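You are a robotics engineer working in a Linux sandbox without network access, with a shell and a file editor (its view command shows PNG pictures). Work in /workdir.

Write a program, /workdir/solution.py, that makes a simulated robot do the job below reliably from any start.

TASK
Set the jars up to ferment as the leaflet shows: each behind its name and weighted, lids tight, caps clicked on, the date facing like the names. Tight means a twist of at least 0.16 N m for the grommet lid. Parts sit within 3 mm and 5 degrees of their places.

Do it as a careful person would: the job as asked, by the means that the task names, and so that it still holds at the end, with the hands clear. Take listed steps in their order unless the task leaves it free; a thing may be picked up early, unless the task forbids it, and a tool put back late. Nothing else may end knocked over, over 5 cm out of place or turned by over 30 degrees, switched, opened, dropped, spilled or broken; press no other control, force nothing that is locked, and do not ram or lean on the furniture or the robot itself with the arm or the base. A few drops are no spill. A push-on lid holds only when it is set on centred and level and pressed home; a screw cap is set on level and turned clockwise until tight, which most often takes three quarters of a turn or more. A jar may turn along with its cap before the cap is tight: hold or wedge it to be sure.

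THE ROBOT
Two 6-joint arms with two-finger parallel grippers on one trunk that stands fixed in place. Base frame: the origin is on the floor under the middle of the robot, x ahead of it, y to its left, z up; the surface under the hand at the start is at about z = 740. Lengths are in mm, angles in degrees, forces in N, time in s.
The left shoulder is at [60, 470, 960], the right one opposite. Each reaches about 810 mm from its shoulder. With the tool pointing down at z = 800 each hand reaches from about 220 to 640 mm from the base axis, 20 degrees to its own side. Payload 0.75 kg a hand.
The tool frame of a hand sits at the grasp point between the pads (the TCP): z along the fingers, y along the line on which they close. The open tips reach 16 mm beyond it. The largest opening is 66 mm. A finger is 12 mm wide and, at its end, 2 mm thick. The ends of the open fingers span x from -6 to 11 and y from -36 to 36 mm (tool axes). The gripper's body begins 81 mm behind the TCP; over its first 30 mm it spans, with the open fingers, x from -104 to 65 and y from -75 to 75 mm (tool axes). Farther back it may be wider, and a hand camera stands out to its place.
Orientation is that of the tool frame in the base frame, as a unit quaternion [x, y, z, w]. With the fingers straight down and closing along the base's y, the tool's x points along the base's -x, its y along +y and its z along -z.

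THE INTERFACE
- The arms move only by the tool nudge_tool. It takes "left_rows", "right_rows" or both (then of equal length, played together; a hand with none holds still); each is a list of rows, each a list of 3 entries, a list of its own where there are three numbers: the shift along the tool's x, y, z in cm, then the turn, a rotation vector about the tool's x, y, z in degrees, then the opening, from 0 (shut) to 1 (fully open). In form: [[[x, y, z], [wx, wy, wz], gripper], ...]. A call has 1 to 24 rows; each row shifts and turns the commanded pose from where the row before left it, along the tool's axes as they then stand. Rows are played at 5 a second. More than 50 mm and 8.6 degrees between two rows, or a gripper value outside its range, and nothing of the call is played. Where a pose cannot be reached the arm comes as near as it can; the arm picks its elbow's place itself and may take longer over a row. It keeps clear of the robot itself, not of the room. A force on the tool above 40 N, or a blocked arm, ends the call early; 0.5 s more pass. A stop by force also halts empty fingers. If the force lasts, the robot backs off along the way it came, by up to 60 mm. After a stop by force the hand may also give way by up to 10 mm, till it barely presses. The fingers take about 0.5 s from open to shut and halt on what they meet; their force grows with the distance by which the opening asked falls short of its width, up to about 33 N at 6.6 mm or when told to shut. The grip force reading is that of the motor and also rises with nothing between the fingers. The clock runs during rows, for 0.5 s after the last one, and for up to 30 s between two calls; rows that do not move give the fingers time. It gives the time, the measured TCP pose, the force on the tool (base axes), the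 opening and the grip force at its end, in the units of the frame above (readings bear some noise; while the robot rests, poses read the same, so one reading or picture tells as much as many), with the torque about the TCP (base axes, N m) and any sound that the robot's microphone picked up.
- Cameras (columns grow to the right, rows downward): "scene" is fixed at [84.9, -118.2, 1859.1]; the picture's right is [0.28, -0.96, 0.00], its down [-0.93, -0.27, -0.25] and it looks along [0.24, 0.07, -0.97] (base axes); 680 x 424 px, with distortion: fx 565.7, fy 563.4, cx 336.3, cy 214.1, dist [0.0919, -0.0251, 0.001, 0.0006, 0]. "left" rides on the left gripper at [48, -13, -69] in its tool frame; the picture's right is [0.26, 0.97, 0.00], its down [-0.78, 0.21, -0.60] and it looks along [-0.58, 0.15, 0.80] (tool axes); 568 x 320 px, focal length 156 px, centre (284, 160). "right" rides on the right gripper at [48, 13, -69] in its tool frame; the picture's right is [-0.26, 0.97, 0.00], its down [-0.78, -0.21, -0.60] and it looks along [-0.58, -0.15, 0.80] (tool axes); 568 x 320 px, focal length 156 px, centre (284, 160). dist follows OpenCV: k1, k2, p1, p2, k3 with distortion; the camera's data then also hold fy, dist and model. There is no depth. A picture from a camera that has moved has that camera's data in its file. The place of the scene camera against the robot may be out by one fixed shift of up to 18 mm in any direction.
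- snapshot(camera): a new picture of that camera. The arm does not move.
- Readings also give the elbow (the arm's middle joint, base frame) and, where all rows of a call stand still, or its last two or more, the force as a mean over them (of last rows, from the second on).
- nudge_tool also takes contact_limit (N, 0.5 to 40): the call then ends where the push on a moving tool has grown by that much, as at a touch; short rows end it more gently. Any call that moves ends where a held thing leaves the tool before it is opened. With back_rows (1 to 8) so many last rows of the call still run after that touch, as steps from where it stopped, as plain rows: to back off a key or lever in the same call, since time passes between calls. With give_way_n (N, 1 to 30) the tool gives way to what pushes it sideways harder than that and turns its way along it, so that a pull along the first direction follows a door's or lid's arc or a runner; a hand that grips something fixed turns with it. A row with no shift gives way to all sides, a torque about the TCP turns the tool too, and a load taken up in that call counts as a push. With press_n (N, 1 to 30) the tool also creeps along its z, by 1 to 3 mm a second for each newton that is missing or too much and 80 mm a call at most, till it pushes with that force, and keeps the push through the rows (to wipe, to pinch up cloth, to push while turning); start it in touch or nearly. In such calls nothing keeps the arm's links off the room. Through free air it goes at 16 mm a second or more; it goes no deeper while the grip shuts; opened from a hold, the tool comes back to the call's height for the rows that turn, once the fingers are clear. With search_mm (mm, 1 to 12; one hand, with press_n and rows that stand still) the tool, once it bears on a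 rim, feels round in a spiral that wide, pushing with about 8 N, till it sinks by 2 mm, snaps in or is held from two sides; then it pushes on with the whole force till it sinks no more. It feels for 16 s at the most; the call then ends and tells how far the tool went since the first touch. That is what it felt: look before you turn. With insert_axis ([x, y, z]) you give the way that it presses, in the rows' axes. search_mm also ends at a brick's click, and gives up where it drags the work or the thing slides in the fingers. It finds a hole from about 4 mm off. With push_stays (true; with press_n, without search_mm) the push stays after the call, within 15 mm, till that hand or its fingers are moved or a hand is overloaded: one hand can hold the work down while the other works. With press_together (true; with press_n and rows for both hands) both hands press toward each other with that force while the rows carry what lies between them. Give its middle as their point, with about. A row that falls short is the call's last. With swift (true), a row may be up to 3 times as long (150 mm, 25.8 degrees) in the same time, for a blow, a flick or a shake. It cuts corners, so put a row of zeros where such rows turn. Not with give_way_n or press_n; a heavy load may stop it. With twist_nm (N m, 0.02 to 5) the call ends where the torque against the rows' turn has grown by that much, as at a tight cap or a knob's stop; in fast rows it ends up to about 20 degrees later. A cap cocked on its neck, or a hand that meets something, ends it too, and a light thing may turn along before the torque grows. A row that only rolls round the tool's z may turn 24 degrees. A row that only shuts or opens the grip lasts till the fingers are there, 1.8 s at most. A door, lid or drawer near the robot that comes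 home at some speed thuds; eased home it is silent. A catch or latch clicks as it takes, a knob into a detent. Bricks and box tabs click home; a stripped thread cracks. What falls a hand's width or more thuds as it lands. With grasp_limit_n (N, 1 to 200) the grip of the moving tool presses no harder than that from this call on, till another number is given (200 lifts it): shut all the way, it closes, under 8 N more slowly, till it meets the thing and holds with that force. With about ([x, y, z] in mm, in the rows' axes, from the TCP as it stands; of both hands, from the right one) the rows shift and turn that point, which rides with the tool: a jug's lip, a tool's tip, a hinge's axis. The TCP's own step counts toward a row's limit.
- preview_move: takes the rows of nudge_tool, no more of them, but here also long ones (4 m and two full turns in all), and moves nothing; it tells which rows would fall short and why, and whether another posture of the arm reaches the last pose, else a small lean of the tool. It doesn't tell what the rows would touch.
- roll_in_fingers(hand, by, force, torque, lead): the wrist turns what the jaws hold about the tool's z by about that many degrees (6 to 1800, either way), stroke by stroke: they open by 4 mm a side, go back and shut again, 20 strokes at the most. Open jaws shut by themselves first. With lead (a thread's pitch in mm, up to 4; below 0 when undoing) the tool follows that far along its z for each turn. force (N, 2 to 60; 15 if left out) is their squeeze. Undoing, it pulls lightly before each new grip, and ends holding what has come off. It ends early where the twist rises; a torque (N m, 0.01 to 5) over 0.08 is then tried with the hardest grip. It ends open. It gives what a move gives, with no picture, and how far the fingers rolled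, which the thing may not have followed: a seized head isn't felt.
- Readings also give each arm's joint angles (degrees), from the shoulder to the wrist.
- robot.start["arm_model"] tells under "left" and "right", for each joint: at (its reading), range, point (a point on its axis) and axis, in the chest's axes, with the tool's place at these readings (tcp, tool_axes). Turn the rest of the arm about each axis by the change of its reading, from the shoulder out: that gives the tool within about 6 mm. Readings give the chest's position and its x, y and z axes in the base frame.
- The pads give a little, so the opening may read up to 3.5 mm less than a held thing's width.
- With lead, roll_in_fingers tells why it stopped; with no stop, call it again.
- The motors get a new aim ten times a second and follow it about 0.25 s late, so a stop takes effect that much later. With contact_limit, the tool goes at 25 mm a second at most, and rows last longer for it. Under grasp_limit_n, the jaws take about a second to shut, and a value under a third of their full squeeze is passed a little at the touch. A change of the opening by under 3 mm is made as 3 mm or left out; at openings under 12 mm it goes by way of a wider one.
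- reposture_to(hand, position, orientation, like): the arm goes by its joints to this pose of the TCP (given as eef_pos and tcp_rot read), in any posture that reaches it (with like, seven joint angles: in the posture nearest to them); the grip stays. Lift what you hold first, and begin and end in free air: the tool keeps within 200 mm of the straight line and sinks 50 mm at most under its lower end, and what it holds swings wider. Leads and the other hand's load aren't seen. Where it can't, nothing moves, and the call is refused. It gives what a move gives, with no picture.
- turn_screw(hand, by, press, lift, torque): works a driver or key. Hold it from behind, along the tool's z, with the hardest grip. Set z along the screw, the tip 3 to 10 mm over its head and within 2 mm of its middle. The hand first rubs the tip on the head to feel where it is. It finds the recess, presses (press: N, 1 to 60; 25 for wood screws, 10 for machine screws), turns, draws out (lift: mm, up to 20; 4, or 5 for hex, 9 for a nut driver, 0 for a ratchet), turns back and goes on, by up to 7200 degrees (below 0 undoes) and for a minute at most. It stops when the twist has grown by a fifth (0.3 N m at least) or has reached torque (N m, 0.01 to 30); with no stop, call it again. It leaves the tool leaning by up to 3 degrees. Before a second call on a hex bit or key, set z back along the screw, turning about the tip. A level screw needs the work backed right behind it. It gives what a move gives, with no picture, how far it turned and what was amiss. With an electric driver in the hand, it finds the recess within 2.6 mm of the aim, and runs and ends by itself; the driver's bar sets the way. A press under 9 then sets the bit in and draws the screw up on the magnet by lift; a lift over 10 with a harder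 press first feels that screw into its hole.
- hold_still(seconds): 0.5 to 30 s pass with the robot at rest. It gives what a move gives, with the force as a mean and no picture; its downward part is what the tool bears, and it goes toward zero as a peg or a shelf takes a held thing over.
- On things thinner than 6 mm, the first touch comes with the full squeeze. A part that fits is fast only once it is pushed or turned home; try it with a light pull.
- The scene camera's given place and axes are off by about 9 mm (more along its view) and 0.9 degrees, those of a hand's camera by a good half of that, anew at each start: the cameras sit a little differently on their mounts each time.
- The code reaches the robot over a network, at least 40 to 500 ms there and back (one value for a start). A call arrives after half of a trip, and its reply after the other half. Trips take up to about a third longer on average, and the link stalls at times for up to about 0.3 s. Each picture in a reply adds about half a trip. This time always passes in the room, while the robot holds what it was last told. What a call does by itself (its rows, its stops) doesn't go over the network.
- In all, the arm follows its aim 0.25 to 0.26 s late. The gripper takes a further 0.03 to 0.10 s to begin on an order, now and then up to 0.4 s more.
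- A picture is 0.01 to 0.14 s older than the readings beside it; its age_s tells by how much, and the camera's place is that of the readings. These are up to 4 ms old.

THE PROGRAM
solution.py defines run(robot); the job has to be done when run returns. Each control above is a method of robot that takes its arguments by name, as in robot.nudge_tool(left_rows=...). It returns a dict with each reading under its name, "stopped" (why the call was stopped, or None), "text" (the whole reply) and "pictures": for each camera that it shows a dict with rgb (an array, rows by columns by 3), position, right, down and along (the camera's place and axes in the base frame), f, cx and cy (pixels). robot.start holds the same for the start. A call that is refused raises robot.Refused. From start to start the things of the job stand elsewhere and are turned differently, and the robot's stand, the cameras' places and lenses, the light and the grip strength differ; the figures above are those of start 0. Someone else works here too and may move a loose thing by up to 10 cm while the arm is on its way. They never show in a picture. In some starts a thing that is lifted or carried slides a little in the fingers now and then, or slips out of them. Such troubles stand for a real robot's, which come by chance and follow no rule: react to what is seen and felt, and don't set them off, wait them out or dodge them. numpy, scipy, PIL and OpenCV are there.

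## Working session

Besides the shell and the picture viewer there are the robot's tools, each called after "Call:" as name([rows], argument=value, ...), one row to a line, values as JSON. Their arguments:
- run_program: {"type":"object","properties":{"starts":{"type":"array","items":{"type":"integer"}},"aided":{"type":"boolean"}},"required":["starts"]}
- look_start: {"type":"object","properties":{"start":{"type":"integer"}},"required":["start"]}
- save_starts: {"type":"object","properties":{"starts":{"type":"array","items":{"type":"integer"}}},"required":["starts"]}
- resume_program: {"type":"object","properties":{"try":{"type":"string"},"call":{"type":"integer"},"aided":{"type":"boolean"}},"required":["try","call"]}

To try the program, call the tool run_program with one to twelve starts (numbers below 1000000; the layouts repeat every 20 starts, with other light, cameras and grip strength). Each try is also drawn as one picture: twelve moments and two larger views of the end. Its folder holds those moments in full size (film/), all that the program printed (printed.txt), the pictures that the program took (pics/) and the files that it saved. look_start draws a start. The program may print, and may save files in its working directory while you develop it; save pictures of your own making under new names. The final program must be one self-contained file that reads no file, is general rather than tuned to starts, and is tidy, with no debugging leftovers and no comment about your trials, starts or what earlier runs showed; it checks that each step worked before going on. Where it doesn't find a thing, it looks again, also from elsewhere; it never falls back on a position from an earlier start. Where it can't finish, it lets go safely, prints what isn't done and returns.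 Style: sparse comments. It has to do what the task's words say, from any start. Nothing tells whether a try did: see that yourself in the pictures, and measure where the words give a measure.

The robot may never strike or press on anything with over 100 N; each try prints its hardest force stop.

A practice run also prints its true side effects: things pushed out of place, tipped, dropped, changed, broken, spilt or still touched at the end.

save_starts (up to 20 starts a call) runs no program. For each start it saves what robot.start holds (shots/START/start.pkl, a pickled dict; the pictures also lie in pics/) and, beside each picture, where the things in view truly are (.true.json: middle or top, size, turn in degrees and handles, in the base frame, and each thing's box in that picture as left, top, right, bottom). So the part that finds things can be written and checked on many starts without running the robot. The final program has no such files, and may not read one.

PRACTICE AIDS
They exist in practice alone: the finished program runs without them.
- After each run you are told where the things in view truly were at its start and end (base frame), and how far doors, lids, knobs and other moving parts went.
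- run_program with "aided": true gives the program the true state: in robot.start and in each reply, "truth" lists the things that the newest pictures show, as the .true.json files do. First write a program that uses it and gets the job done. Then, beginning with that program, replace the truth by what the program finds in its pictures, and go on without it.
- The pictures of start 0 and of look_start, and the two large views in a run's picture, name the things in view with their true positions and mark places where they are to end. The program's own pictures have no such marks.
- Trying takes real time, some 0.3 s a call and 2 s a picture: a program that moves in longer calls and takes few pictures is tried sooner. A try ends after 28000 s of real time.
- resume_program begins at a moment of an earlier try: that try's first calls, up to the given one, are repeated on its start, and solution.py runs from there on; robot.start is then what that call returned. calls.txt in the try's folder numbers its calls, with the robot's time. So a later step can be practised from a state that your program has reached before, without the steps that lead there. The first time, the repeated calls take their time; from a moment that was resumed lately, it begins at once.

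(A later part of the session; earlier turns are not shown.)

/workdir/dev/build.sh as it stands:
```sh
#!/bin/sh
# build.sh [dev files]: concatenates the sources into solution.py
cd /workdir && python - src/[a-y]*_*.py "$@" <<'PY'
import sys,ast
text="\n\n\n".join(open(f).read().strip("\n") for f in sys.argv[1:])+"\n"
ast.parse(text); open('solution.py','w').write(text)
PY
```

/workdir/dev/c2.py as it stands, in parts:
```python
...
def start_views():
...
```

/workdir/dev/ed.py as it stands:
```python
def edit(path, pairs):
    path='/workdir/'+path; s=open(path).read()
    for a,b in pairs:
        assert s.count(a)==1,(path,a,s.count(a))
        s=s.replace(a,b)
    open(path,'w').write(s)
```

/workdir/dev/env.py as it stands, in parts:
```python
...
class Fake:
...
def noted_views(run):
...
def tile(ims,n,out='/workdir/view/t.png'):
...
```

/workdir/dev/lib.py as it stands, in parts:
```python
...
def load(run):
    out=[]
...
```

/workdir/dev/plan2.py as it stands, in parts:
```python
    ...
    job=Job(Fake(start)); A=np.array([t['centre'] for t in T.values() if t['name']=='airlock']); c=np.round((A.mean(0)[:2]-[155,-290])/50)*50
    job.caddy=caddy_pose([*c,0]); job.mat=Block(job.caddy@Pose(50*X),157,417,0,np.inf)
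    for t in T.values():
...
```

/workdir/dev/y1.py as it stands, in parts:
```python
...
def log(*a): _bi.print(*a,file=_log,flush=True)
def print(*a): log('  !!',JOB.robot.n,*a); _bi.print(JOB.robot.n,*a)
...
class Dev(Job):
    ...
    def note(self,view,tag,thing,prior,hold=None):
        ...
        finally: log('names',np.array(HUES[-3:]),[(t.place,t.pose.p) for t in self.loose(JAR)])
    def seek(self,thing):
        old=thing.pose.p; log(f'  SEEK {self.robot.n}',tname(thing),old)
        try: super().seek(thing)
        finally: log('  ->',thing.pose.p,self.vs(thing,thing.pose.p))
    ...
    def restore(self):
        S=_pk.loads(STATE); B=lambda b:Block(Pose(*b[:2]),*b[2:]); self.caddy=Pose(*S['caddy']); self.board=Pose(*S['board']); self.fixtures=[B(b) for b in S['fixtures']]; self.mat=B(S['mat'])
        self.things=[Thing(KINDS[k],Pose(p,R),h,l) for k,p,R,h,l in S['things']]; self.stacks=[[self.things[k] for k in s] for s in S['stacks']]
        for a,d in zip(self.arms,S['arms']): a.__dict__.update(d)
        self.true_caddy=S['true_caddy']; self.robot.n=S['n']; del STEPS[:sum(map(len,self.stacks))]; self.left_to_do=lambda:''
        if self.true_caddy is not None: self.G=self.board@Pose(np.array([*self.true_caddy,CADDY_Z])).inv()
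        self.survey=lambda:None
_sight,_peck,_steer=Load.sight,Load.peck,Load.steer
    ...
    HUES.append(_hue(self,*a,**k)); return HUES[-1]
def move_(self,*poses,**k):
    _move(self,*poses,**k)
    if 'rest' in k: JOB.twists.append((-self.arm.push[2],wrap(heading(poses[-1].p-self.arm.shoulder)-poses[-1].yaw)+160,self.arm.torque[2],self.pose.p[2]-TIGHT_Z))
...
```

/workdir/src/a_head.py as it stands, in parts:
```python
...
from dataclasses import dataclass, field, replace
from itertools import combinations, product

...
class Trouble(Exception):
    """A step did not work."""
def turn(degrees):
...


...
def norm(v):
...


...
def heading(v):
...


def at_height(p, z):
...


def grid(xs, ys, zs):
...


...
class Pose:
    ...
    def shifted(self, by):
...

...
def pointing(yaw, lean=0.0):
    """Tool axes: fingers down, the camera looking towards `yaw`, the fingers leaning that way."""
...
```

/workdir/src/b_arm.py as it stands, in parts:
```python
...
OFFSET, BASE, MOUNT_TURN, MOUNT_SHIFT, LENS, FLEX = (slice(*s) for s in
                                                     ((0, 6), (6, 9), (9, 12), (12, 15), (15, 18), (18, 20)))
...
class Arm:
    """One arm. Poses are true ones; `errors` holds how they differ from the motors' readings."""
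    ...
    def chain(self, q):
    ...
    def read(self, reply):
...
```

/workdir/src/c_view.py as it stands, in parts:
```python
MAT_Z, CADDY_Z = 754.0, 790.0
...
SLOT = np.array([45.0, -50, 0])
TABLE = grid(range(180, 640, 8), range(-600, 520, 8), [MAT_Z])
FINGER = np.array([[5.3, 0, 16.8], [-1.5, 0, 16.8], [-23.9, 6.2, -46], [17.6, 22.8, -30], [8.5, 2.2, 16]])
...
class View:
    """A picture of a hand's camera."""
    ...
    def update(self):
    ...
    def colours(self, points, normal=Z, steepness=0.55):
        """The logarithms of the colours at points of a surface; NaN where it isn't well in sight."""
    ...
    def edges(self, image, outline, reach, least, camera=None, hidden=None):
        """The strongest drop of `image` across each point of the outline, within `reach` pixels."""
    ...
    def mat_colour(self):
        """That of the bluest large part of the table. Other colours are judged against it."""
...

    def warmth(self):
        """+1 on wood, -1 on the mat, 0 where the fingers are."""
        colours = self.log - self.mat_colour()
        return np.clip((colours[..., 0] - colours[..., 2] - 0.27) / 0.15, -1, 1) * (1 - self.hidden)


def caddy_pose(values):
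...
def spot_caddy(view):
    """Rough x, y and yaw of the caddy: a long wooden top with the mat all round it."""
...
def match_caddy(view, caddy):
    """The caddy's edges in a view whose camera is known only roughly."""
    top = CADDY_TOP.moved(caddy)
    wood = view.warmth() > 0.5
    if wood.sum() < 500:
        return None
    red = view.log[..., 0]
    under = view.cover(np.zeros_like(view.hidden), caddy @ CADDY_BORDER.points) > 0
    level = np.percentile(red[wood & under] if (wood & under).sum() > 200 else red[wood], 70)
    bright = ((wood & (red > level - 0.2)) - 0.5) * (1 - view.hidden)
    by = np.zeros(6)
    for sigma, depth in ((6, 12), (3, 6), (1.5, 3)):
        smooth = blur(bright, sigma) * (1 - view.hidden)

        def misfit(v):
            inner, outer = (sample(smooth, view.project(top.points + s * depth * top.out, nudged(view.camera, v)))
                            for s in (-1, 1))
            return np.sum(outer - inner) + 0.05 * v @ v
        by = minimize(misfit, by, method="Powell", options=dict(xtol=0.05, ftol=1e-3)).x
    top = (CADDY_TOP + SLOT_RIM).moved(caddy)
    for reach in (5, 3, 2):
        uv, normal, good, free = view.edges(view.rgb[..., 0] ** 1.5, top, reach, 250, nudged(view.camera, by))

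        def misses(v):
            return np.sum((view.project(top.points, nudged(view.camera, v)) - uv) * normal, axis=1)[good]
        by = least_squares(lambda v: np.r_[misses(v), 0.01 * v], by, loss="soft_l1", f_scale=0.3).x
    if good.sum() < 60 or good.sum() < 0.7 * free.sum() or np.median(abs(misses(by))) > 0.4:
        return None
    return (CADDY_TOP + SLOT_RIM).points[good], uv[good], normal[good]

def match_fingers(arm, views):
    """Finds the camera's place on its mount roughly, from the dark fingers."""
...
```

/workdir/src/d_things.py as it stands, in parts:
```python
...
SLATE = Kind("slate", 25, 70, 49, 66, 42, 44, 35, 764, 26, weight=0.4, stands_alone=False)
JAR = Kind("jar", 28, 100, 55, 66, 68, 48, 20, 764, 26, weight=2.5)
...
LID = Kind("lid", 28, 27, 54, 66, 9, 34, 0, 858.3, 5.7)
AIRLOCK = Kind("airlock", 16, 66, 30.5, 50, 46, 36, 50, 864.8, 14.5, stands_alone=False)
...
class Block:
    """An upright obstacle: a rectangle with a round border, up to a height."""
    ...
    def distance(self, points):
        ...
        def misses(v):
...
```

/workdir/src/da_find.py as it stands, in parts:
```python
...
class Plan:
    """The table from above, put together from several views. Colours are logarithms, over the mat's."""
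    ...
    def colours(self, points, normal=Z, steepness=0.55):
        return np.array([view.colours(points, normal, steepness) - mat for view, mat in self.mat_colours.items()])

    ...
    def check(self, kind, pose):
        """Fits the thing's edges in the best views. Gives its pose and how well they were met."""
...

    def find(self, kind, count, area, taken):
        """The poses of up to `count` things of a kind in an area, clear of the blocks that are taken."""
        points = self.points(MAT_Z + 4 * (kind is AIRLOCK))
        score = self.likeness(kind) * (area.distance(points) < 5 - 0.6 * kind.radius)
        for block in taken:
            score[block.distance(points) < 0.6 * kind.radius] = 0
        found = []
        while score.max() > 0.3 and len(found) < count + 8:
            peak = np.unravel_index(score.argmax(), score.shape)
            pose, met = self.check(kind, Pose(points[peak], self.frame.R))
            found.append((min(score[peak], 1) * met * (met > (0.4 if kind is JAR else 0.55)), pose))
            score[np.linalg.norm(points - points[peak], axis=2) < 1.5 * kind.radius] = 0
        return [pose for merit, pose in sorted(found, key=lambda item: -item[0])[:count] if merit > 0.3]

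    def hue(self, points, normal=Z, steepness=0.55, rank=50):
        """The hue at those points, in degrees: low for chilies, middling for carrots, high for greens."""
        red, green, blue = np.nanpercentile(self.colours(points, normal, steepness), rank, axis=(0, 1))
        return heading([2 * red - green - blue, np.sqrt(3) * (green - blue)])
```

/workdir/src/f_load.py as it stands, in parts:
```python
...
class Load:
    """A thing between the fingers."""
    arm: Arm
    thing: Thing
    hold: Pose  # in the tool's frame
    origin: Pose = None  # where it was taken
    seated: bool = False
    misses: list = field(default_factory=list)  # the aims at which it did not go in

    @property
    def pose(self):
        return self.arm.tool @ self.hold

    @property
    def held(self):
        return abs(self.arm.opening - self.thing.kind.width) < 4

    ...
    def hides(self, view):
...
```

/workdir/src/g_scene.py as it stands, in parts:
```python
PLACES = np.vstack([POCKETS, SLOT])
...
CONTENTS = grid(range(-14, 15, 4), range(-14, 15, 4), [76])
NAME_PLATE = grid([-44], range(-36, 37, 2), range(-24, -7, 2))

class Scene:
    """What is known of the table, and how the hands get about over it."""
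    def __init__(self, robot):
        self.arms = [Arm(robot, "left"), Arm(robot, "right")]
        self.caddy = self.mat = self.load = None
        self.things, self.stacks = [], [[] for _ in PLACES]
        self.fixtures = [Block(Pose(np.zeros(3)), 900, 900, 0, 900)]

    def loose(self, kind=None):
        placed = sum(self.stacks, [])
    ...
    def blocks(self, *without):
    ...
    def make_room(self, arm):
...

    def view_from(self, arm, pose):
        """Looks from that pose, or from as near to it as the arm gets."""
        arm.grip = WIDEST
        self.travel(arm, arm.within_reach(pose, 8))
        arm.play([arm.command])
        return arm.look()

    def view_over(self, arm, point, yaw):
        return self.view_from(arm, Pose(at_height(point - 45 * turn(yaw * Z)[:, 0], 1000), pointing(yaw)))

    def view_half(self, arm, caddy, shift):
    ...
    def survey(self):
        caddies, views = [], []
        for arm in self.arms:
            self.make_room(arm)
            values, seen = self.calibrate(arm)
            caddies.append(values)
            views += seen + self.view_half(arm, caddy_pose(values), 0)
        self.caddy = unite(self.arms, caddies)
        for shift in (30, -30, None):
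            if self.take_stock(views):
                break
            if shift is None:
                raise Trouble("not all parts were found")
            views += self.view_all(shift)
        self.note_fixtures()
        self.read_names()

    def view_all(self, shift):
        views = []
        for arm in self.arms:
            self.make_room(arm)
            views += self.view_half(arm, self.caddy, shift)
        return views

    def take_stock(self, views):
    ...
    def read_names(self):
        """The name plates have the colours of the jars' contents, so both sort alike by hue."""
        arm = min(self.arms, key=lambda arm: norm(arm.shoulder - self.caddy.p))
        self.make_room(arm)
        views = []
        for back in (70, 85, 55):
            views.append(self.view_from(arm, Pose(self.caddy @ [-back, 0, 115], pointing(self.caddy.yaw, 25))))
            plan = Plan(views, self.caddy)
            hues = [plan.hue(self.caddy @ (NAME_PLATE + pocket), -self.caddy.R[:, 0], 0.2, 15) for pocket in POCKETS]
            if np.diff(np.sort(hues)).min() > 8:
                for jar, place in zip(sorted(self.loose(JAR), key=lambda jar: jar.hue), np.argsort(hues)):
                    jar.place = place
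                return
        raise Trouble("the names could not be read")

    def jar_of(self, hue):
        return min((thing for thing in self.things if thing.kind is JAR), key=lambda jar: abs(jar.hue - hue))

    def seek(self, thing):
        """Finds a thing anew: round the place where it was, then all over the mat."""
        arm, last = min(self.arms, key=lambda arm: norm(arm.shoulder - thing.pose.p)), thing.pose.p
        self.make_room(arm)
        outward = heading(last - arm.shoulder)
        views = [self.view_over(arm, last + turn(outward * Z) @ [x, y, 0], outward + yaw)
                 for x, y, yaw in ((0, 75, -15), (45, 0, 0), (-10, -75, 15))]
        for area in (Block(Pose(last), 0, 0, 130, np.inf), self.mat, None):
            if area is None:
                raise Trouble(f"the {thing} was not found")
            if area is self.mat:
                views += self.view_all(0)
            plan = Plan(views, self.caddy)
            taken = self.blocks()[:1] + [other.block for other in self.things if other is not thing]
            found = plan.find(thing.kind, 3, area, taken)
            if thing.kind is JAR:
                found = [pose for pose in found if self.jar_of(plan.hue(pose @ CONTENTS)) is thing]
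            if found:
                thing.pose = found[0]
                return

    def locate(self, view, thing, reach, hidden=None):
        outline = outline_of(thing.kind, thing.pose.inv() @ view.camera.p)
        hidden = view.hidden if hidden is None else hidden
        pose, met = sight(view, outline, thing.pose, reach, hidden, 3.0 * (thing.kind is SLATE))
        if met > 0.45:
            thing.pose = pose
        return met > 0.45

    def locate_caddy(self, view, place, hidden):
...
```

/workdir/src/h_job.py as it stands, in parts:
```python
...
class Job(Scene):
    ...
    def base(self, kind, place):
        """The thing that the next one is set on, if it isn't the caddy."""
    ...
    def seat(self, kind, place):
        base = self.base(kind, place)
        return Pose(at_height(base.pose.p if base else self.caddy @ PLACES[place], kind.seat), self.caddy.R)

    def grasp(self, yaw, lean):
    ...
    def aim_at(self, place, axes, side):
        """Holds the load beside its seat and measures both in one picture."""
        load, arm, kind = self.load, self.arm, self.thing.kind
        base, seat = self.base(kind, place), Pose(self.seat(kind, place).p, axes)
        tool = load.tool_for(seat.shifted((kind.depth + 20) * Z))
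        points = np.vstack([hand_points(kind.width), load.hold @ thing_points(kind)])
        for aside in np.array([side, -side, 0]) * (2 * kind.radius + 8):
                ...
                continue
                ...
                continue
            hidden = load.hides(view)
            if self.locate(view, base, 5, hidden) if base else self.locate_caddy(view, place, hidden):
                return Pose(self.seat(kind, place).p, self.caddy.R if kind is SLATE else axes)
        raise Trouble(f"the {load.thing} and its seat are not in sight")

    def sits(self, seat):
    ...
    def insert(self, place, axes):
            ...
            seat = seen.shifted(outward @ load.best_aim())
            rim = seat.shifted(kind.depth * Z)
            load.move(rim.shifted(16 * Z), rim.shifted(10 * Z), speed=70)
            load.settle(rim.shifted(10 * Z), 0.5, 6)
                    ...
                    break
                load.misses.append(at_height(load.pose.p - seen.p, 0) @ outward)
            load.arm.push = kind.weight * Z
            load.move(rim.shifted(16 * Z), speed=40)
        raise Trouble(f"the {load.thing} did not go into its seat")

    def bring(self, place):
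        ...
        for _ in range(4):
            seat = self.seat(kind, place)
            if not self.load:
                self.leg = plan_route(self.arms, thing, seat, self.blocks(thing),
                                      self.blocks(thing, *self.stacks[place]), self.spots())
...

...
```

```bash
cd /workdir; cat > /tmp/e2.py <<'EOF'
exec(open('/workdir/dev/ed.py').read())
s=open('/workdir/src/da_find.py').read(); a=s.index('    def find(self, kind'); b=s.index('    def hue(self')
s=s[:a]+'''    def peaks(self, kind, count, area, taken):
        """The likeliest places of a kind of thing in an area, clear of the blocks that are taken."""
        points = self.points(MAT_Z + 4 * (kind is AIRLOCK))
        score = self.likeness(kind) * (area.distance(points) < 5 - 0.6 * kind.radius)
        for block in taken:
            score[block.distance(points) < 0.6 * kind.radius] = 0
        for _ in range(count):
            peak = np.unravel_index(score.argmax(), score.shape)
            if score[peak] > 0.3:
                yield min(score[peak], 1), points[peak]
            score[np.linalg.norm(points - points[peak], axis=2) < 1.5 * kind.radius] = 0

    def find(self, kind, count, area, taken):
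        """The poses of up to `count` things. Low ones are known by their colours, tall ones need their edges too."""
        found = []
        for likeness, point in self.peaks(kind, count + 8, area, taken):
            rough = Pose(point, self.frame.R)
            pose, met = self.check(kind, rough)
            if met > (0.4 if kind is JAR else 0.55):
                found.append((likeness * met, pose))
            elif not kind.tall:
                found.append((likeness * 0.5, rough))
        return [pose for merit, pose in sorted(found, key=lambda item: -item[0])[:count] if merit > 0.27]

'''+s[b:]
open('/workdir/src/da_find.py','w').write(s)
s=open('/workdir/src/g_scene.py').read(); a=s.index('    def seek(self'); b=s.index('    def locate(self')
s=s[:a]+'''    def seek(self, thing):
        """Finds a thing anew: round the place where it was, then all over the mat, with close looks at what may be it."""
        kind, taken = thing.kind, self.blocks()[:1] + [other.block for other in self.things if other is not thing]
        for area in (Block(thing.pose, 0, 0, 130, np.inf), self.mat):
            wide = Plan(self.view_all() if area is self.mat else self.view_round(thing.pose.p), self.caddy)
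            close = (Plan(self.view_round(point), self.caddy) for _, point in wide.peaks(kind, 2, area, taken))
            for plan in chain([wide], close):
                for pose in plan.find(kind, 3, area, taken):
                    if kind is not JAR or self.jar_of(plan.hue(pose @ CONTENTS)) is thing:
                        thing.pose = pose
                        return
        raise Trouble(f"the {thing} was not found")

'''+s[b:]
open('/workdir/src/g_scene.py','w').write(s)
edit('src/a_head.py',[("from itertools import combinations, product","from itertools import chain, combinations, cycle, product")])
edit('src/g_scene.py',[
("        self.fixtures = [Block(Pose(np.zeros(3)), 900, 900, 0, 900)]\n","        self.fixtures = [Block(Pose(np.zeros(3)), 900, 900, 0, 900)]\n        self.shifts = cycle((30, -30, 0, 15, -15))  # each search looks from somewhere else\n"),
('''    def view_over(self, arm, point, yaw):
        return self.view_from(arm, Pose(at_height(point - 45 * turn(yaw * Z)[:, 0], 1000), pointing(yaw)))
''','''    def view_over(self, arm, point, yaw, lean=0):
        return self.view_from(arm, Pose(at_height(point - 45 * turn(yaw * Z)[:, 0], 1000), pointing(yaw, lean)))

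    def view_round(self, point):
        arm = min(self.arms, key=lambda arm: norm(arm.shoulder - point))
        self.make_room(arm)
        outward = heading(point - arm.shoulder) + next(self.shifts) / 2
        lean = 20 * (norm((point - arm.shoulder)[:2]) > 540)
        return [self.view_over(arm, point + turn(outward * Z) @ [x, y, 0], outward + yaw, lean)
                for x, y, yaw in ((0, 75, -15), (45, 0, 0), (-10, -75, 15))]
'''),
('''        for shift in (30, -30, None):
            if self.take_stock(views):
                break
            if shift is None:
                raise Trouble("not all parts were found")
            views += self.view_all(shift)
''','''        while not self.take_stock(views):
            if len(views) > 45:
                raise Trouble("not all parts were found")
            views += self.view_all()
'''),
('''    def view_all(self, shift):
        views = []
''','''    def view_all(self):
        views, shift = [], next(self.shifts)
'''),
])
edit('src/f_load.py',[
("    misses: list = field(default_factory=list)  # the aims at which it did not go in\n","    misses: list = field(default_factory=list)  # where it came down without going in\n    overshoot: float = 0.0  # how far beyond its aim it tends to come down\n"),
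])
edit('src/h_job.py',[
("""            rim = seat.shifted(kind.depth * Z)
""","""            rim = seat.shifted(outward @ [-load.overshoot, 0, kind.depth])
"""),
("""                load.misses.append(at_height(load.pose.p - seen.p, 0) @ outward)
""","""                load.misses.append(at_height(load.pose.p - seen.p, 0) @ outward)
                load.overshoot += 0.3 * (np.clip((load.pose.p - rim.p) @ outward[:, 0], -3, 3) - load.overshoot)
"""),
("""            hidden = load.hides(view)
            if self.locate(view, base, 5, hidden) if base else self.locate_caddy(view, place, hidden):
                return""","""            hidden = load.hides(view)
            if kind is LID and not aside:  # from here the lid hides the jar, which its pocket keeps in place
                return seat
            if self.locate(view, base, 3.5, hidden) if base else self.locate_caddy(view, place, hidden):
                return"""),
])
EOF
python /tmp/e2.py; grep -n "chain" src/*.py | grep -v "self.chain\|arm.chain" ; cat dev/c2.py; python - <<'EOF'
exec(open('/workdir/dev/env.py').read())
L=load('024_start69'); P=[r['pictures'][kw['camera']]['rgb'] for n,kw,r in L if n=='snapshot']
tile([np.ascontiguousarray(p[...,::-1]) for p in P[:2]],2)
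EOF
```

```text
src/a_head.py:4:from itertools import chain, combinations, cycle, product
src/b_arm.py:33:    def chain(self, q):
src/g_scene.py:163:            for plan in chain([wide], close):
exec(open('/workdir/dev/env.py').read())
import pickle,json
LAY={0:(0,0),3:(0,0),11:(0,0),1:(50,-150),2:(50,-150),6:(50,-150),12:(50,-150),4:(100,-100),5:(0,-50),9:(100,-200),13:(100,0),15:(100,-150),16:(0,-150),19:(0,-150)}
def start_views():
    for n in list(range(20))+list(range(40,80)):
        S=pickle.load(open(f'/workdir/shots/{n}/start.pkl','rb')); dx,dy=LAY.get(n%20,(0,-100))
        for h in ('left','right'):
            arm=Arm(Fake(S),h); v=View(arm,S['pictures'][h],arm.q,arm.opening); match_fingers(arm,[v]); v.update()
            yield n,h,v,np.array([300+dx,50+dy,0.])
if __name__=='__main__':
  rows=[]
  for n,h,v,c in start_views():
    # two-cluster statistics of the mat region
    P=caddy_pose(c)@grid(np.arange(-90,190,6),np.arange(-380,380,6),[-36]); C=v.colours(P,Z,0.3); C=C[np.isfinite(C[:,0])]
    w=C[:,0]-C[:,2]; lo,hi=np.percentile(w,[25,92]); mat=np.exp(np.median(C[w<lo+.05],0))-12; wood=np.exp(np.median(C[w>hi-.05],0))-12
    s=spot_caddy(v); m=s is not None and match_caddy(v,caddy_pose(s))
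    rows.append((lo,f'{n} {h[0]} lo {lo:.2f} hi {hi:.2f} mat {mat.round()} wood {wood.round()} grain {v.grain:.1f} f {v.lens[0]:.0f} spot {None if s is None else (s-c).round()} {bool(m)}'))
  rows.sort()
  for r in rows[:9]+rows[55:60]+rows[-9:]: print(r[1])
  print([r[1] for r in rows if r[1].startswith(('69 l','52 l','54 r','60 '))])
  print(sum('True' in r[1] for r in rows),len(rows))
```

View /workdir/view/t.png

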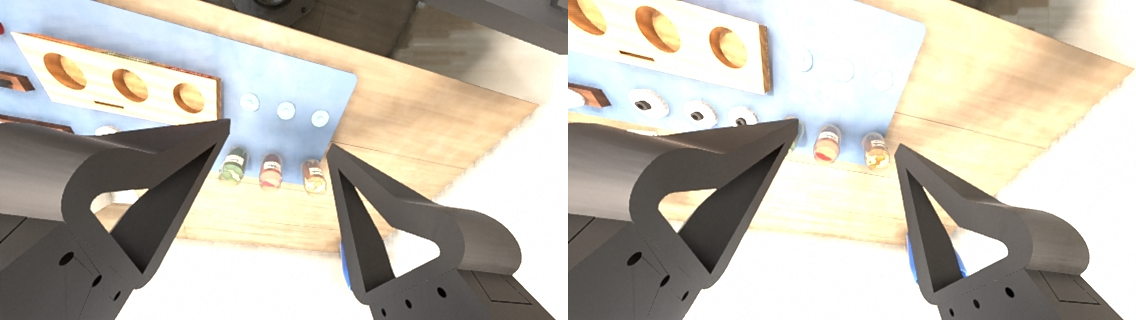

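```bash
cd /workdir; cat > dev/c3.py <<'EOF'
import sys; sys.argv=sys.argv[:1]; __name__='x'
exec(open('/workdir/dev/c2.py').read().replace("list(range(20))+list(range(40,80))","sorted(int(d) for d in os.listdir('/workdir/shots') if d.isdigit())"))
rows=[]
for n,h,v,c in start_views():
    mat=np.exp(v.mat_colour())-12; P=caddy_pose(c)@grid([-38,52],np.arange(-140,141,6),[0]); C=v.colours(P,Z,0.3); C=C[np.isfinite(C[:,0])]
    wood=np.exp(np.percentile(C,70,axis=0))-12 if len(C) else np.zeros(3)
    s=spot_caddy(v); m=s is not None and match_caddy(v,caddy_pose(s))
    rows.append((mat[1],f'{n}{h[0]} mat {mat.round()} wood {wood.round()} grain {v.grain:.1f} {s is not None} {bool(m)}'))
rows.sort(); print(np.percentile([r[0] for r in rows],[0,2,10,25,50,75,90,95,98,100]),len(rows),sum('True True' in r[1] for r in rows))
for r in rows[:4]+rows[-12:]: print(r[1])
print([r[1] for r in rows if r[1].startswith('69')])
EOF
python dev/c3.py
```

```text
[ 87.11  89.38  96.96 103.41 112.63 123.04 136.24 147.55 159.99 212.87] 120 107
59r mat [ 68.  87. 111.] wood [173. 145. 104.] grain 3.0 True True
63r mat [ 72.  89. 111.] wood [192. 157. 115.] grain 2.3 True True
46r mat [ 75.  89. 106.] wood [137. 109. 111.] grain 3.1 True True
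15r mat [ 78.  90. 104.] wood [185. 145. 103.] grain 2.1 True True
10r mat [112. 137. 159.] wood [255. 225. 156.] grain 3.1 True True
76l mat [115. 140. 164.] wood [243. 206. 159.] grain 2.4 True True
11r mat [124. 142. 161.] wood [255. 231. 160.] grain 3.3 True True
55l mat [130. 143. 160.] wood [254. 233. 166.] grain 3.2 False False
10l mat [121. 144. 165.] wood [156. 146. 142.] grain 2.4 True True
60l mat [125. 147. 164.] wood [254. 225. 163.] grain 2.6 True True
55r mat [133. 149. 170.] wood [250. 202. 162.] grain 2.9 True True
74l mat [123. 150. 172.] wood [253. 227. 167.] grain 3.3 True True
19l mat [126. 153. 187.] wood [253. 231. 174.] grain 3.2 True True
60r mat [138. 164. 188.] wood [255. 254. 198.] grain 2.4 True True
69r mat [152. 168. 187.] wood [255. 219. 155.] grain 3.1 True True
69l mat [193. 213. 237.] wood [254. 252. 235.] grain 2.6 True False
['69r mat [152. 168. 187.] wood [255. 219. 155.] grain 3.1 True True', '69l mat [193. 213. 237.] wood [254. 252. 235.] grain 2.6 True False']
```

```bash
cd /workdir; cat > /tmp/e3.py <<'EOF'
exec(open('/workdir/dev/ed.py').read())
edit('src/c_view.py',[
('''    def warmth(self):
        """+1 on wood, -1 on the mat, 0 where the fingers are."""
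        colours = self.log - self.mat_colour()
''','''    def tint(self, colours, mat):
        """Colours over the mat's; stretched where the picture is so bright that they have paled."""
        return (colours - mat) / np.clip((WHITE - mat[1]) / 0.5, 0.35, 1)

    def warmth(self):
        """+1 on wood, -1 on the mat, 0 where the fingers are."""
        colours = self.tint(self.log, self.mat_colour())
'''),
("TABLE = grid(","WHITE = np.log(255 + 12)\nTABLE = grid("),
("    red = view.log[..., 0]\n","    red = view.log[..., :2].mean(axis=2)\n"),
("view.edges(view.rgb[..., 0] ** 1.5, top,","view.edges(view.rgb[..., :2] ** 1.5 @ [0.7, 0.3], top,"),
])
edit('src/da_find.py',[
("""        return np.array([view.colours(points, normal, steepness) - mat for view, mat in self.mat_colours.items()])""",
"""        return np.array([view.tint(view.colours(points, normal, steepness), mat)
                         for view, mat in self.mat_colours.items()])""")])
EOF
python /tmp/e3.py; python dev/c3.py | sed -n '1p;$p'; cat > dev/c4.py <<'EOF'
exec(open('/workdir/dev/env.py').read())
L=load('024_start69'); start=L[0][2]; arm=Arm(Fake(start),'left'); ims=[]
class R: pass
for n,kw,r in L[1:]:
    if n=='nudge_tool': arm.read(r)
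    if n=='snapshot':
        v=View(arm,r['pictures']['left'],arm.q,arm.opening); match_fingers(arm,[v]); v.update(); s=spot_caddy(v); m=s is not None and match_caddy(v,caddy_pose(s)); print(np.exp(v.mat_colour())-12,s,m and len(m[0]))
        ims.append(cv2.cvtColor(((v.warmth()+1)*127).astype(np.uint8),cv2.COLOR_GRAY2BGR))
tile(ims[:2],2)
EOF
python dev/c4.py
```

```text
[ 87.11  89.38  96.96 103.41 112.63 123.04 136.24 147.55 159.99 212.87] 120 107
['69r mat [152. 168. 187.] wood [255. 219. 155.] grain 3.1 True True', '69l mat [193. 213. 237.] wood [254. 252. 235.] grain 2.6 True False']
[200.78 220.92 246.32] [ 402. -146.    2.] None
[247.45 254.5  254.58] None False
[189.04 210.16 235.69] [ 386. -142.    2.] 64
[222.03 244.78 254.43] [ 410. -122.    6.] 110
[204.13 225.16 251.38] [ 410. -154.    2.] None
```

```bash
cd /workdir; python - <<'EOF'
exec(open('/workdir/dev/env.py').read())
import pickle
L=load('024_start69'); P=[r['pictures'][kw['camera']]['rgb'] for n,kw,r in L if n=='snapshot']; S=L[0][2]['pictures']
print([(int(p.mean()),int(p[250:300,20:120].mean())) for p in P])
ims=[np.ascontiguousarray(p[...,::-1]) for p in P[1:5]]+[np.ascontiguousarray(S['right']['rgb'][...,::-1]),cv2.resize(np.ascontiguousarray(S['scene']['rgb'][...,::-1]),(513,320))]
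tile([cv2.resize(i,None,fx=.75,fy=.75,interpolation=cv2.INTER_AREA) for i in ims],3)
EOF
```

```text
[(173, 75), (195, 85), (157, 69), (174, 68), (179, 77)]
```

View /workdir/view/t.png

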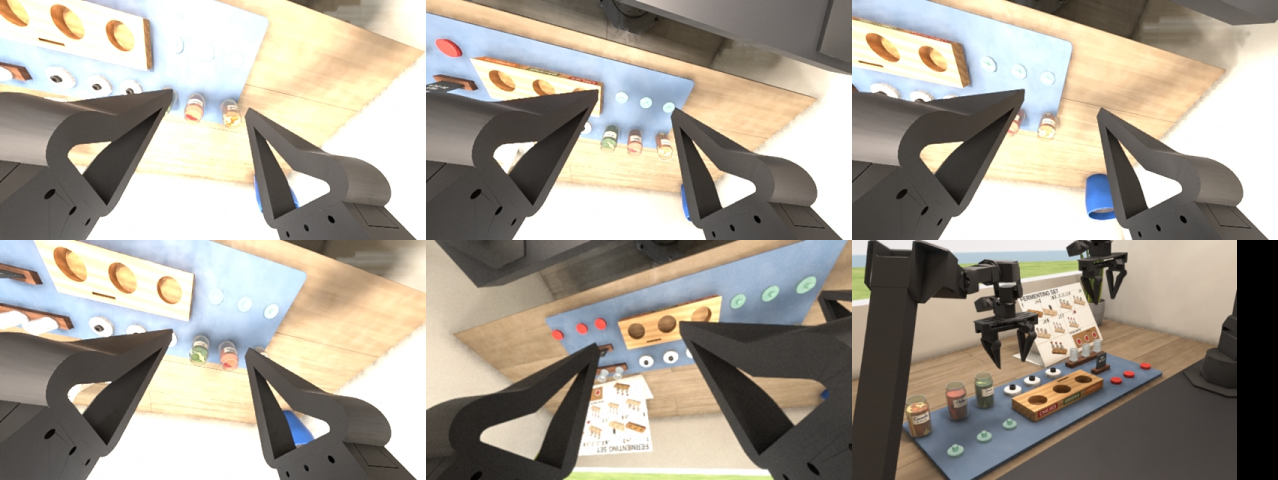

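```bash
cd /workdir; cat > /tmp/t2.py <<'EOF'
import sys; sys.argv=sys.argv[:1]; __name__='x'
exec(open('/workdir/dev/c2.py').read())
rows=[]
for n,h,v,c in start_views():
    g=v.rgb.mean(2); rows.append([np.exp(v.mat_colour()[1])-12,(v.hidden>0).mean(),v.lens[0],*v.arm.errors[MOUNT_SHIFT],*np.percentile(g,[10,30,50,70,90]),g.mean(),n])
r=np.array(rows); np.set_printoptions(precision=2,suppress=True,linewidth=200)
print(np.corrcoef(np.log(r[:,0]),r[:,1:].T)[0,1:]); print(r[np.argsort(-r[:,0])[:8]]); print(np.median(r,0),r.std(0))
start,V=noted_views('029_start133')
for v in [v for v in V if v.arm.name=='left'][:40:4]:
    g=v.rgb.mean(2); print(v.note['name'],round(v.opening),round(np.exp(v.mat_colour()[1])-12),np.percentile(g,[10,30,50,70,90]),round(g.mean()))
EOF
python /tmp/t2.py
```

```text
[-0.03 -0.    0.1  -0.   -0.09  0.87  0.67  0.93  0.95  0.87  0.91  0.07]
[[212.87   0.38 156.4    3.52   0.93  -2.37  67.    97.   202.67 235.   254.   171.6   69.  ]
 [168.27   0.43 156.4   -5.13  -0.16   4.52  41.    65.33 146.   181.33 220.   130.79  69.  ]
 [164.31   0.4  156.4    1.14  -0.61   1.04  48.33  72.33 144.   177.33 242.33 135.79  60.  ]
 [152.95   0.39 156.4    1.87  -1.92   2.03  47.67  67.67 132.67 165.67 220.67 125.62  19.  ]
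 [149.61   0.39 156.4    0.38   4.49  -0.19  41.33  67.33 137.67 162.33 218.67 127.18  74.  ]
 [149.17   0.39 156.4    1.12   4.88  -5.38  41.67  65.33 130.   157.33 216.67 121.48  55.  ]
 [147.47   0.4  156.4   -1.4    1.39   5.35  38.67  61.33 131.   158.   208.33 121.47  60.  ]
 [143.62   0.41 156.4   -0.5   -8.37   3.28  43.67  67.33 128.67 151.   201.   118.69  10.  ]]
[112.63   0.4  156.4   -0.23  -0.12   3.38  31.    50.17 102.33 124.83 172.67  97.89  49.5 ] [17.97  0.02  0.    4.15  3.11  4.85  6.22 10.57 16.28 18.71 20.82 13.4  25.6 ]
over 66 112 [ 27.33  75.   109.67 126.   165.  ] 100
over 66 105 [ 19.67  41.67  99.   115.   184.  ] 91
held 55 122 [ 22.    52.   109.33 126.   177.33] 100
held 55 113 [ 22.33  60.   111.67 126.67 160.33] 97
locate 66 123 [ 29.    88.67 119.33 132.33 145.  ] 103
locate 66 106 [ 24.    75.67 103.33 114.67 126.33] 89
locate 66 129 [ 24.67  67.   121.67 134.33 154.33] 104
locate 12 101 [ 17.67  34.33  92.33 113.   141.  ] 82
held 12 121 [ 23.67  55.   110.   127.33 150.  ] 94
locate 21 116 [ 23.    47.67  96.67 116.33 127.  ] 84
```

```bash
cd /workdir; cat > /tmp/e4.py <<'EOF'
exec(open('/workdir/dev/ed.py').read())
edit('src/g_scene.py',[
("NAME_PLATE = grid(","SLATE_FACE = grid([-3], range(-20, 21), range(30, 66))\nNAME_PLATE = grid("),
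("        self.read_names()\n","        self.read_names()\n        self.read_date()\n"),
("        self.caddy = self.mat = self.load = None\n","        self.caddy = self.mat = self.load = self.slate_turn = None\n"),
('''    def view_round(self, point):
        arm = min(self.arms, key=lambda arm: norm(arm.shoulder - point))
        self.make_room(arm)
''','''    def view_round(self, point):
        arm = self.arm_for(point)
'''),
('''        arm = min(self.arms, key=lambda arm: norm(arm.shoulder - self.caddy.p))
        self.make_room(arm)
        views = []
''','''        arm, views = self.arm_for(self.caddy.p), []
'''),
('''    def view_from(self, arm, pose):''','''    def arm_for(self, point):
        """The nearer arm, with the other one out of its way."""
        arm = min(self.arms, key=lambda arm: norm(arm.shoulder - point))
        self.make_room(arm)
        return arm

    def view_from(self, arm, pose):'''),
('''    def jar_of(self, hue):''','''    def read_date(self):
        """The slate has to be turned round if its near face, unlike the caddy's, bears no writing."""
        slate, = self.loose(SLATE)
        arm = self.arm_for(slate.pose.p)
        for back in (60, 75, 45):
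            view = self.view_from(arm, Pose(slate.pose @ [-back, 0, 130], pointing(slate.pose.yaw, 20)))
            if self.locate(view, slate, 5):
                light = view.colours(slate.pose @ SLATE_FACE, -slate.pose.R[:, 0], 0.2)[:, 1]
                self.slate_turn = turn(180 * Z * (np.nanpercentile(light, 95) - np.nanmedian(light) < 0.2))
                return
        raise Trouble("the date could not be read")

    def jar_of(self, hue):'''),
])
edit('src/h_job.py',[
("""        return Pose(at_height(base.pose.p if base else self.caddy @ PLACES[place], kind.seat), self.caddy.R)
""","""        axes = self.caddy.R @ self.slate_turn if kind is SLATE else self.caddy.R
        return Pose(at_height(base.pose.p if base else self.caddy @ PLACES[place], kind.seat), axes)
"""),
("""                return Pose(self.seat(kind, place).p, self.caddy.R if kind is SLATE else axes)
""","""                seat = self.seat(kind, place)
                return seat if kind is SLATE else Pose(seat.p, axes)
""")])
edit('dev/y1.py',[("    def seek(self,thing):","""    def read_date(self):
        try: super().read_date()
        finally: log('date',self.slate_turn[0,0],DATE[-1:])
        if 'FLIP' in globals(): self.slate_turn=turn(180*Z)
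    def seek(self,thing):"""),
("        self.survey=lambda:None","        self.survey=lambda:None; self.slate_turn=np.eye(3)"),
("def move_(self","""DATE=[]; _colours=View.colours
def colours_(self,points,*a,**k):
    r=_colours(self,points,*a,**k)
    if points.shape==SLATE_FACE.shape: DATE.append((np.isfinite(r[:,1]).mean().round(2),(np.nanpercentile(r[:,1],95)-np.nanmedian(r[:,1])).round(2)))
    return r
View.colours=colours_
def move_(self""")])
EOF
python /tmp/e4.py; cat > dev/y3.py <<'EOF'
LAST=1; FLIP=1
_work=Dev.work
def work_(self):
    _work(self); slate=self.stacks[3][0]; slate.pose=Pose(slate.pose.p,self.caddy.R); self.loose=lambda kind=None:[slate] if kind is SLATE else Scene.loose(self,kind); self.read_date()
Dev.work=work_
EOF
sed -i 's/job.caddy=caddy_pose(\[\*c,0\]);/job.slate_turn=np.eye(3); job.caddy=caddy_pose([*c,0]);/' dev/plan2.py; dev/build.sh dev/rec.py dev/y1.py dev/y3.py
```

```text
(no output)
```

Call:
run_program(starts=[107,119], aided=true)

```text
start 107: the program ran to its end; ended at 211 s after 112 calls; force stops 0; side effects: none; picture: runs/030_start107/film.png
truly, at the start (base frame, mm): chili jar middle [435.0, 235.0, 804.0], turned -90.0 degrees; glass weight middle [290.0, 320.0, 765.0], turned -90.0 degrees; airlock middle [455.0, -270.0, 791.0], turned -90.0 degrees; mustard green jar middle [425.0, 126.0, 804.0], turned 99.0 degrees; glass weight middle [290.0, 240.0, 765.0], turned -90.0 degrees; airlock middle [455.0, -340.0, 791.0], turned -90.0 degrees; carrot jar middle [435.0, 325.0, 804.0], turned -90.0 degrees; glass weight middle [290.0, 160.0, 765.0], turned -90.0 degrees; airlock middle [455.0, -410.0, 791.0], turned -90.0 degrees; date slate middle [350.0, -305.0, 789.0], turned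 -90.0 degrees; grommet lid middle [445.0, 33.0, 767.0], turned -44.0 degrees; dust cap middle [255.0, -270.0, 760.0], turned -90.0 degrees; grommet lid middle [453.0, -98.0, 767.0], turned 157.0 degrees; dust cap middle [255.0, -345.0, 760.0], turned -90.0 degrees; grommet lid middle [433.0, -197.0, 767.0], turned 140.0 degrees; dust cap middle [255.0, -420.0, 760.0], turned -90.0 degrees
truly, at the end (base frame, mm): chili jar middle [435.0, 235.0, 804.0], turned -90.0 degrees; glass weight middle [290.0, 320.0, 765.0], turned -90.0 degrees; airlock middle [455.0, -270.0, 791.0], turned -90.0 degrees; mustard green jar middle [425.0, 126.0, 804.0], turned 99.0 degrees; glass weight middle [290.0, 240.0, 765.0], turned -90.0 degrees; airlock middle [455.0, -340.0, 791.0], turned -90.0 degrees; carrot jar middle [435.0, 325.0, 804.0], turned -90.0 degrees; glass weight middle [290.0, 160.0, 765.0], turned -90.0 degrees; airlock middle [455.0, -410.0, 791.0], turned -90.0 degrees; date slate middle [345.0, -102.0, 799.0], turned 90.0 degrees; grommet lid middle [445.0, 33.0, 767.0], turned -44.0 degrees; dust cap middle [255.0, -270.0, 760.0], turned -90.0 degrees; grommet lid middle [453.0, -98.0, 767.0], turned 157.0 degrees; dust cap middle [255.0, -345.0, 760.0], turned -90.0 degrees; grommet lid middle [433.0, -197.0, 767.0], turned 140.0 degrees; dust cap middle [255.0, -420.0, 760.0], turned -90.0 degrees

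start 119: the program ran to its end; ended at 295 s after 210 calls; force stops 0; side effects: none; picture: runs/030_start119/film.png
truly, at the start (base frame, mm): chili jar middle [435.0, 185.0, 804.0], turned -90.0 degrees; glass weight middle [290.0, 270.0, 765.0], turned -90.0 degrees; airlock middle [455.0, -320.0, 791.0], turned -90.0 degrees; mustard green jar middle [435.0, 95.0, 804.0], turned -90.0 degrees; glass weight middle [290.0, 190.0, 765.0], turned -90.0 degrees; airlock middle [455.0, -390.0, 791.0], turned -90.0 degrees; carrot jar middle [420.0, 281.0, 804.0], turned 110.0 degrees; glass weight middle [290.0, 110.0, 765.0], turned -90.0 degrees; airlock middle [455.0, -460.0, 791.0], turned -90.0 degrees; date slate middle [350.0, -355.0, 789.0], turned -90.0 degrees; grommet lid middle [445.0, 0.0, 767.0], turned -90.0 degrees; dust cap middle [255.0, -320.0, 760.0], turned -90.0 degrees; grommet lid middle [445.0, -100.0, 767.0], turned -90.0 degrees; dust cap middle [255.0, -395.0, 760.0], turned -90.0 degrees; grommet lid middle [447.0, -257.0, 767.0], turned -108.0 degrees; dust cap middle [255.0, -470.0, 760.0], turned -90.0 degrees
truly, at the end (base frame, mm): chili jar middle [435.0, 185.0, 804.0], turned -90.0 degrees; glass weight middle [290.0, 270.0, 765.0], turned -90.0 degrees; airlock middle [455.0, -320.0, 791.0], turned -90.0 degrees; mustard green jar middle [435.0, 95.0, 804.0], turned -90.0 degrees; glass weight middle [290.0, 190.0, 765.0], turned -90.0 degrees; airlock middle [455.0, -390.0, 791.0], turned -90.0 degrees; carrot jar middle [420.0, 281.0, 804.0], turned 110.0 degrees; glass weight middle [290.0, 110.0, 765.0], turned -90.0 degrees; airlock middle [455.0, -460.0, 791.0], turned -90.0 degrees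; date slate middle [328.0, -147.0, 793.0], turned 89.0 degrees; grommet lid middle [445.0, 0.0, 767.0], turned -90.0 degrees; dust cap middle [255.0, -320.0, 760.0], turned -90.0 degrees; grommet lid middle [445.0, -100.0, 767.0], turned -90.0 degrees; dust cap middle [255.0, -395.0, 760.0], turned -90.0 degrees; grommet lid middle [447.0, -257.0, 767.0], turned -108.0 degrees; dust cap middle [255.0, -470.0, 760.0], turned -90.0 degrees
191 the slate does not stand where it was set.
209 FAILED Trouble('the date could not be read')
```

```bash
cd /workdir; sed -n '4,$p' runs/030_start107/log.txt | cut -c1-150; echo; sed -n '4,$p' runs/030_start119/log.txt | cut -c1-150 | grep -v "peck False" | head -50; grep -c "peck False" runs/030_start119/log.txt; grep "peck False" runs/030_start119/log.txt | head -8
```

```text
   60 locate slate 0.93 moved [ 2.  -0.3] e-t [ 3.1 -0.5  0. ] tilt 0
date 1.0 [(np.float64(1.0), np.float32(0.87))]
== 60 slate 3
  60 grasp slate right lean 0 at [ 350.3 -306.3  754. ] to [ 343.4 -100.7  764. ] trim [ 0.   0.7  0.6 -0.4  0.2  0. ]
   63 locate slate 0.98 moved [-1.7  0.2] e-t [ 1.3 -0.3  0. ] tilt 0
   65 locate slate 0.97 moved [-0.2 -0.1] e-t [ 1.1 -0.4  0. ] tilt 0
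   hold [-0.1  0.  53.1] open 48.8
   73 held True shift [-0.2 -0.4  1.2] turn [-0.3  3.2 -0.4] e-t [-4.  -0.   0.2] tilt 0 est 3.7
   73 caddy 1.00 [0.2 0.3] -0.2
    peck True [-1.1  0.8 -4.5] F -0.2 push -1.5
   86 held False shift [0. 0. 0.] turn [0. 0. 0.] e-t [-3.8 -0.4  0.9] tilt 4 est 0.6
   89 held True shift [ 0.1  0.3 -0.7] turn [ 0.1 -4.2 -0. ] e-t [-0.7 -0.3  0.5] tilt 3 est 3.8
   89 caddy 0.95 [ 0.2 -2.3] -0.1
    peck False [ 0.2  0.1 -0.2] F 11.2 push 0.4
    peck True [-1.2  1.3 -4.4] F 1.9 push -1.5
   103 held True shift [ 6.3 -0.5 -9.4] turn [-0.2 -9.6  0.5] e-t [ -1.8  -0.  -10.2] tilt 1 est 9.9
   103 seated [-1.2  0.3 -0.2] F [-1.1 -1.1 10.3] e-t [-1.4 -0.5 -0.2] tilt 1
   let go at [-1.2  0.3 -0.2] F [-1.1 -1.1 10.3]
   107 locate slate 0.98 moved [0.5 0.2] e-t [-0.9 -0.2  0. ] tilt 0
   111 locate slate 0.97 moved [ 3.7 -0.1] e-t [ 2.8 -0.3  0. ] tilt 0
date -1.0 [(np.float64(1.0), np.float32(0.17))]
DONE
real 210 calls 112

   60 locate slate 0.97 moved [1.2 0.2] e-t [ 1.4 -0.4  0. ] tilt 0
date 1.0 [(np.float64(1.0), np.float32(0.96))]
== 60 slate 3
  60 grasp slate right lean 0 at [ 353.9 -350.9  754. ] to [ 344.4 -145.6  764. ] trim [ 0.   0.7  0.6 -0.4  0.2  0. ]
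   63 locate slate 1.00 moved [-0.8 -0.1] e-t [ 0.6 -0.5  0. ] tilt 0
   65 locate slate 0.97 moved [ 0.2 -0.1] e-t [ 0.8 -0.6  0. ] tilt 0
   hold [ 0.1  0.  53.6] open 48.8
   73 held True shift [0.4 0.2 2.8] turn [-0.1  1.1 -0.3] e-t [-1.4  0.   2.7] tilt 0 est 2.0
   73 caddy 1.00 [-0.1  0.7] -0.1
   93 held True shift [ 4.3  0.1 -0.1] turn [ 0.  -4.5 -0.3] e-t [-1.8 -0.1  1.6] tilt 8 est 4.2
   93 caddy 1.00 [-0.3  0.8] -0.1
   111 held True shift [-0.5  1.7  9.4] turn [ 0.7 -4.2  0.6] e-t [ 2.3 -1.7 10.5] tilt 7 est 4.4
   111 caddy 1.00 [0.1 1. ] -0.1
   129 held True shift [3.8 0.3 5.3] turn [ 0.4 -3.   0.7] e-t [ 2.3 -1.1 11.4] tilt 33 est 3.5
   129 caddy 1.00 [0.1 0.6] 0.0
   144 held True shift [-8.3  0.6  7.3] turn [0.6 4.  0.9] e-t [ 7.7 -1.8 17. ] tilt 48 est 4.0
   144 caddy 0.89 [0.3 1.3] -0.2
   159 held True shift [-8.3  0.6 -0.8] turn [0.2 5.5 0.1] e-t [13.8 -2.1 13.7] tilt 63 est 5.8
   159 caddy 0.98 [-0.2  1. ] -0.1
    peck True [-2.3  0.3 -4.2] F 0.0 push -1.5
   170 held True shift [-7.4  1.  -7.9] turn [-0.  11.3 -0.3] e-t [16.6 -3.7  1.4] tilt 79 est 11.4
   170 caddy 0.85 [0.3 0.2] 0.0
    peck True [-2.   1.  -4.6] F 1.4 push -1.5
   182 held True shift [ 0.7 -0.5 -3.2] turn [-0.1  3.8  0.1] e-t [13.5 -3.1 -4.3] tilt 91 est 3.6
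   182 seated [-0.4 -0.8  1.9] F [-1.1 -1.5 12.7] e-t [16.4 -3.5 -1.1] tilt 91
   let go at [-0.4 -0.8  1.9] F [-1.1 -1.5 12.7]
   186 locate slate 0.38 moved [0. 0.] e-t [16.4 -3.4  6. ] tilt 90
   188 locate slate 0.41 moved [0. 0.] e-t [16.4 -3.4  6. ] tilt 90
   190 locate slate 0.40 moved [0. 0.] e-t [16.4 -3.4  6. ] tilt 90
  !! 191 the slate does not stand where it was set.
   195 locate slate 0.38 moved [0. 0.] e-t [16.4 -3.4  6. ] tilt 90
   197 locate slate 0.41 moved [0. 0.] e-t [16.4 -3.4  6. ] tilt 90
   199 locate slate 0.50 moved [0.5 3.7] e-t [16.9  0.3  6. ] tilt 90
   203 locate slate 0.17 moved [0. 0.] e-t [16.9  0.3  6. ] tilt 90
   206 locate slate 0.28 moved [0. 0.] e-t [16.9  0.3  6. ] tilt 90
   209 locate slate 0.17 moved [0. 0.] e-t [16.9  0.3  6. ] tilt 90
date -1.0 [(np.float64(1.0), np.float32(0.96))]
Traceback (most recent call last):
  File "solution.py", line 1745, in run
    try: job.work(); log('DONE')
         ~~~~~~~~^^
  File "solution.py", line 1754, in work_
    _work(self); slate=self.stacks[3][0]; slate.pose=Pose(slate.pose.p,self.caddy.R); self.loose=lambda kind=None:[slate] if kind is SLATE else Scene.
                                                                                                                                                      
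  File "solution.py", line 1678, in read_date
    try: super().read_date()
         ~~~~~~~~~~~~~~~~~^^
  File "solution.py", line 1307, in read_date
    raise Trouble("the date could not be read")
<run_path>.Trouble: the date could not be read
15
    peck False [ 1.7 -0.9  2.1] F 9.3 push 0.4
    peck False [ 1.  -2.1  1.9] F 10.7 push 0.4
    peck False [ 1.8 -2.5  1.6] F 12.7 push 0.4
    peck False [ 0.9 -1.6  1. ] F 11.4 push 0.4
    peck False [ 0.5 -1.5  1. ] F 11.3 push 0.4
    peck False [ 1.1 -1.5  0.8] F 10.4 push 0.4
    peck False [ 7.7 -7.1  7. ] F 16.1 push 0.4
    peck False [ 6.1 -6.1  4.4] F 12.5 push 0.4
```

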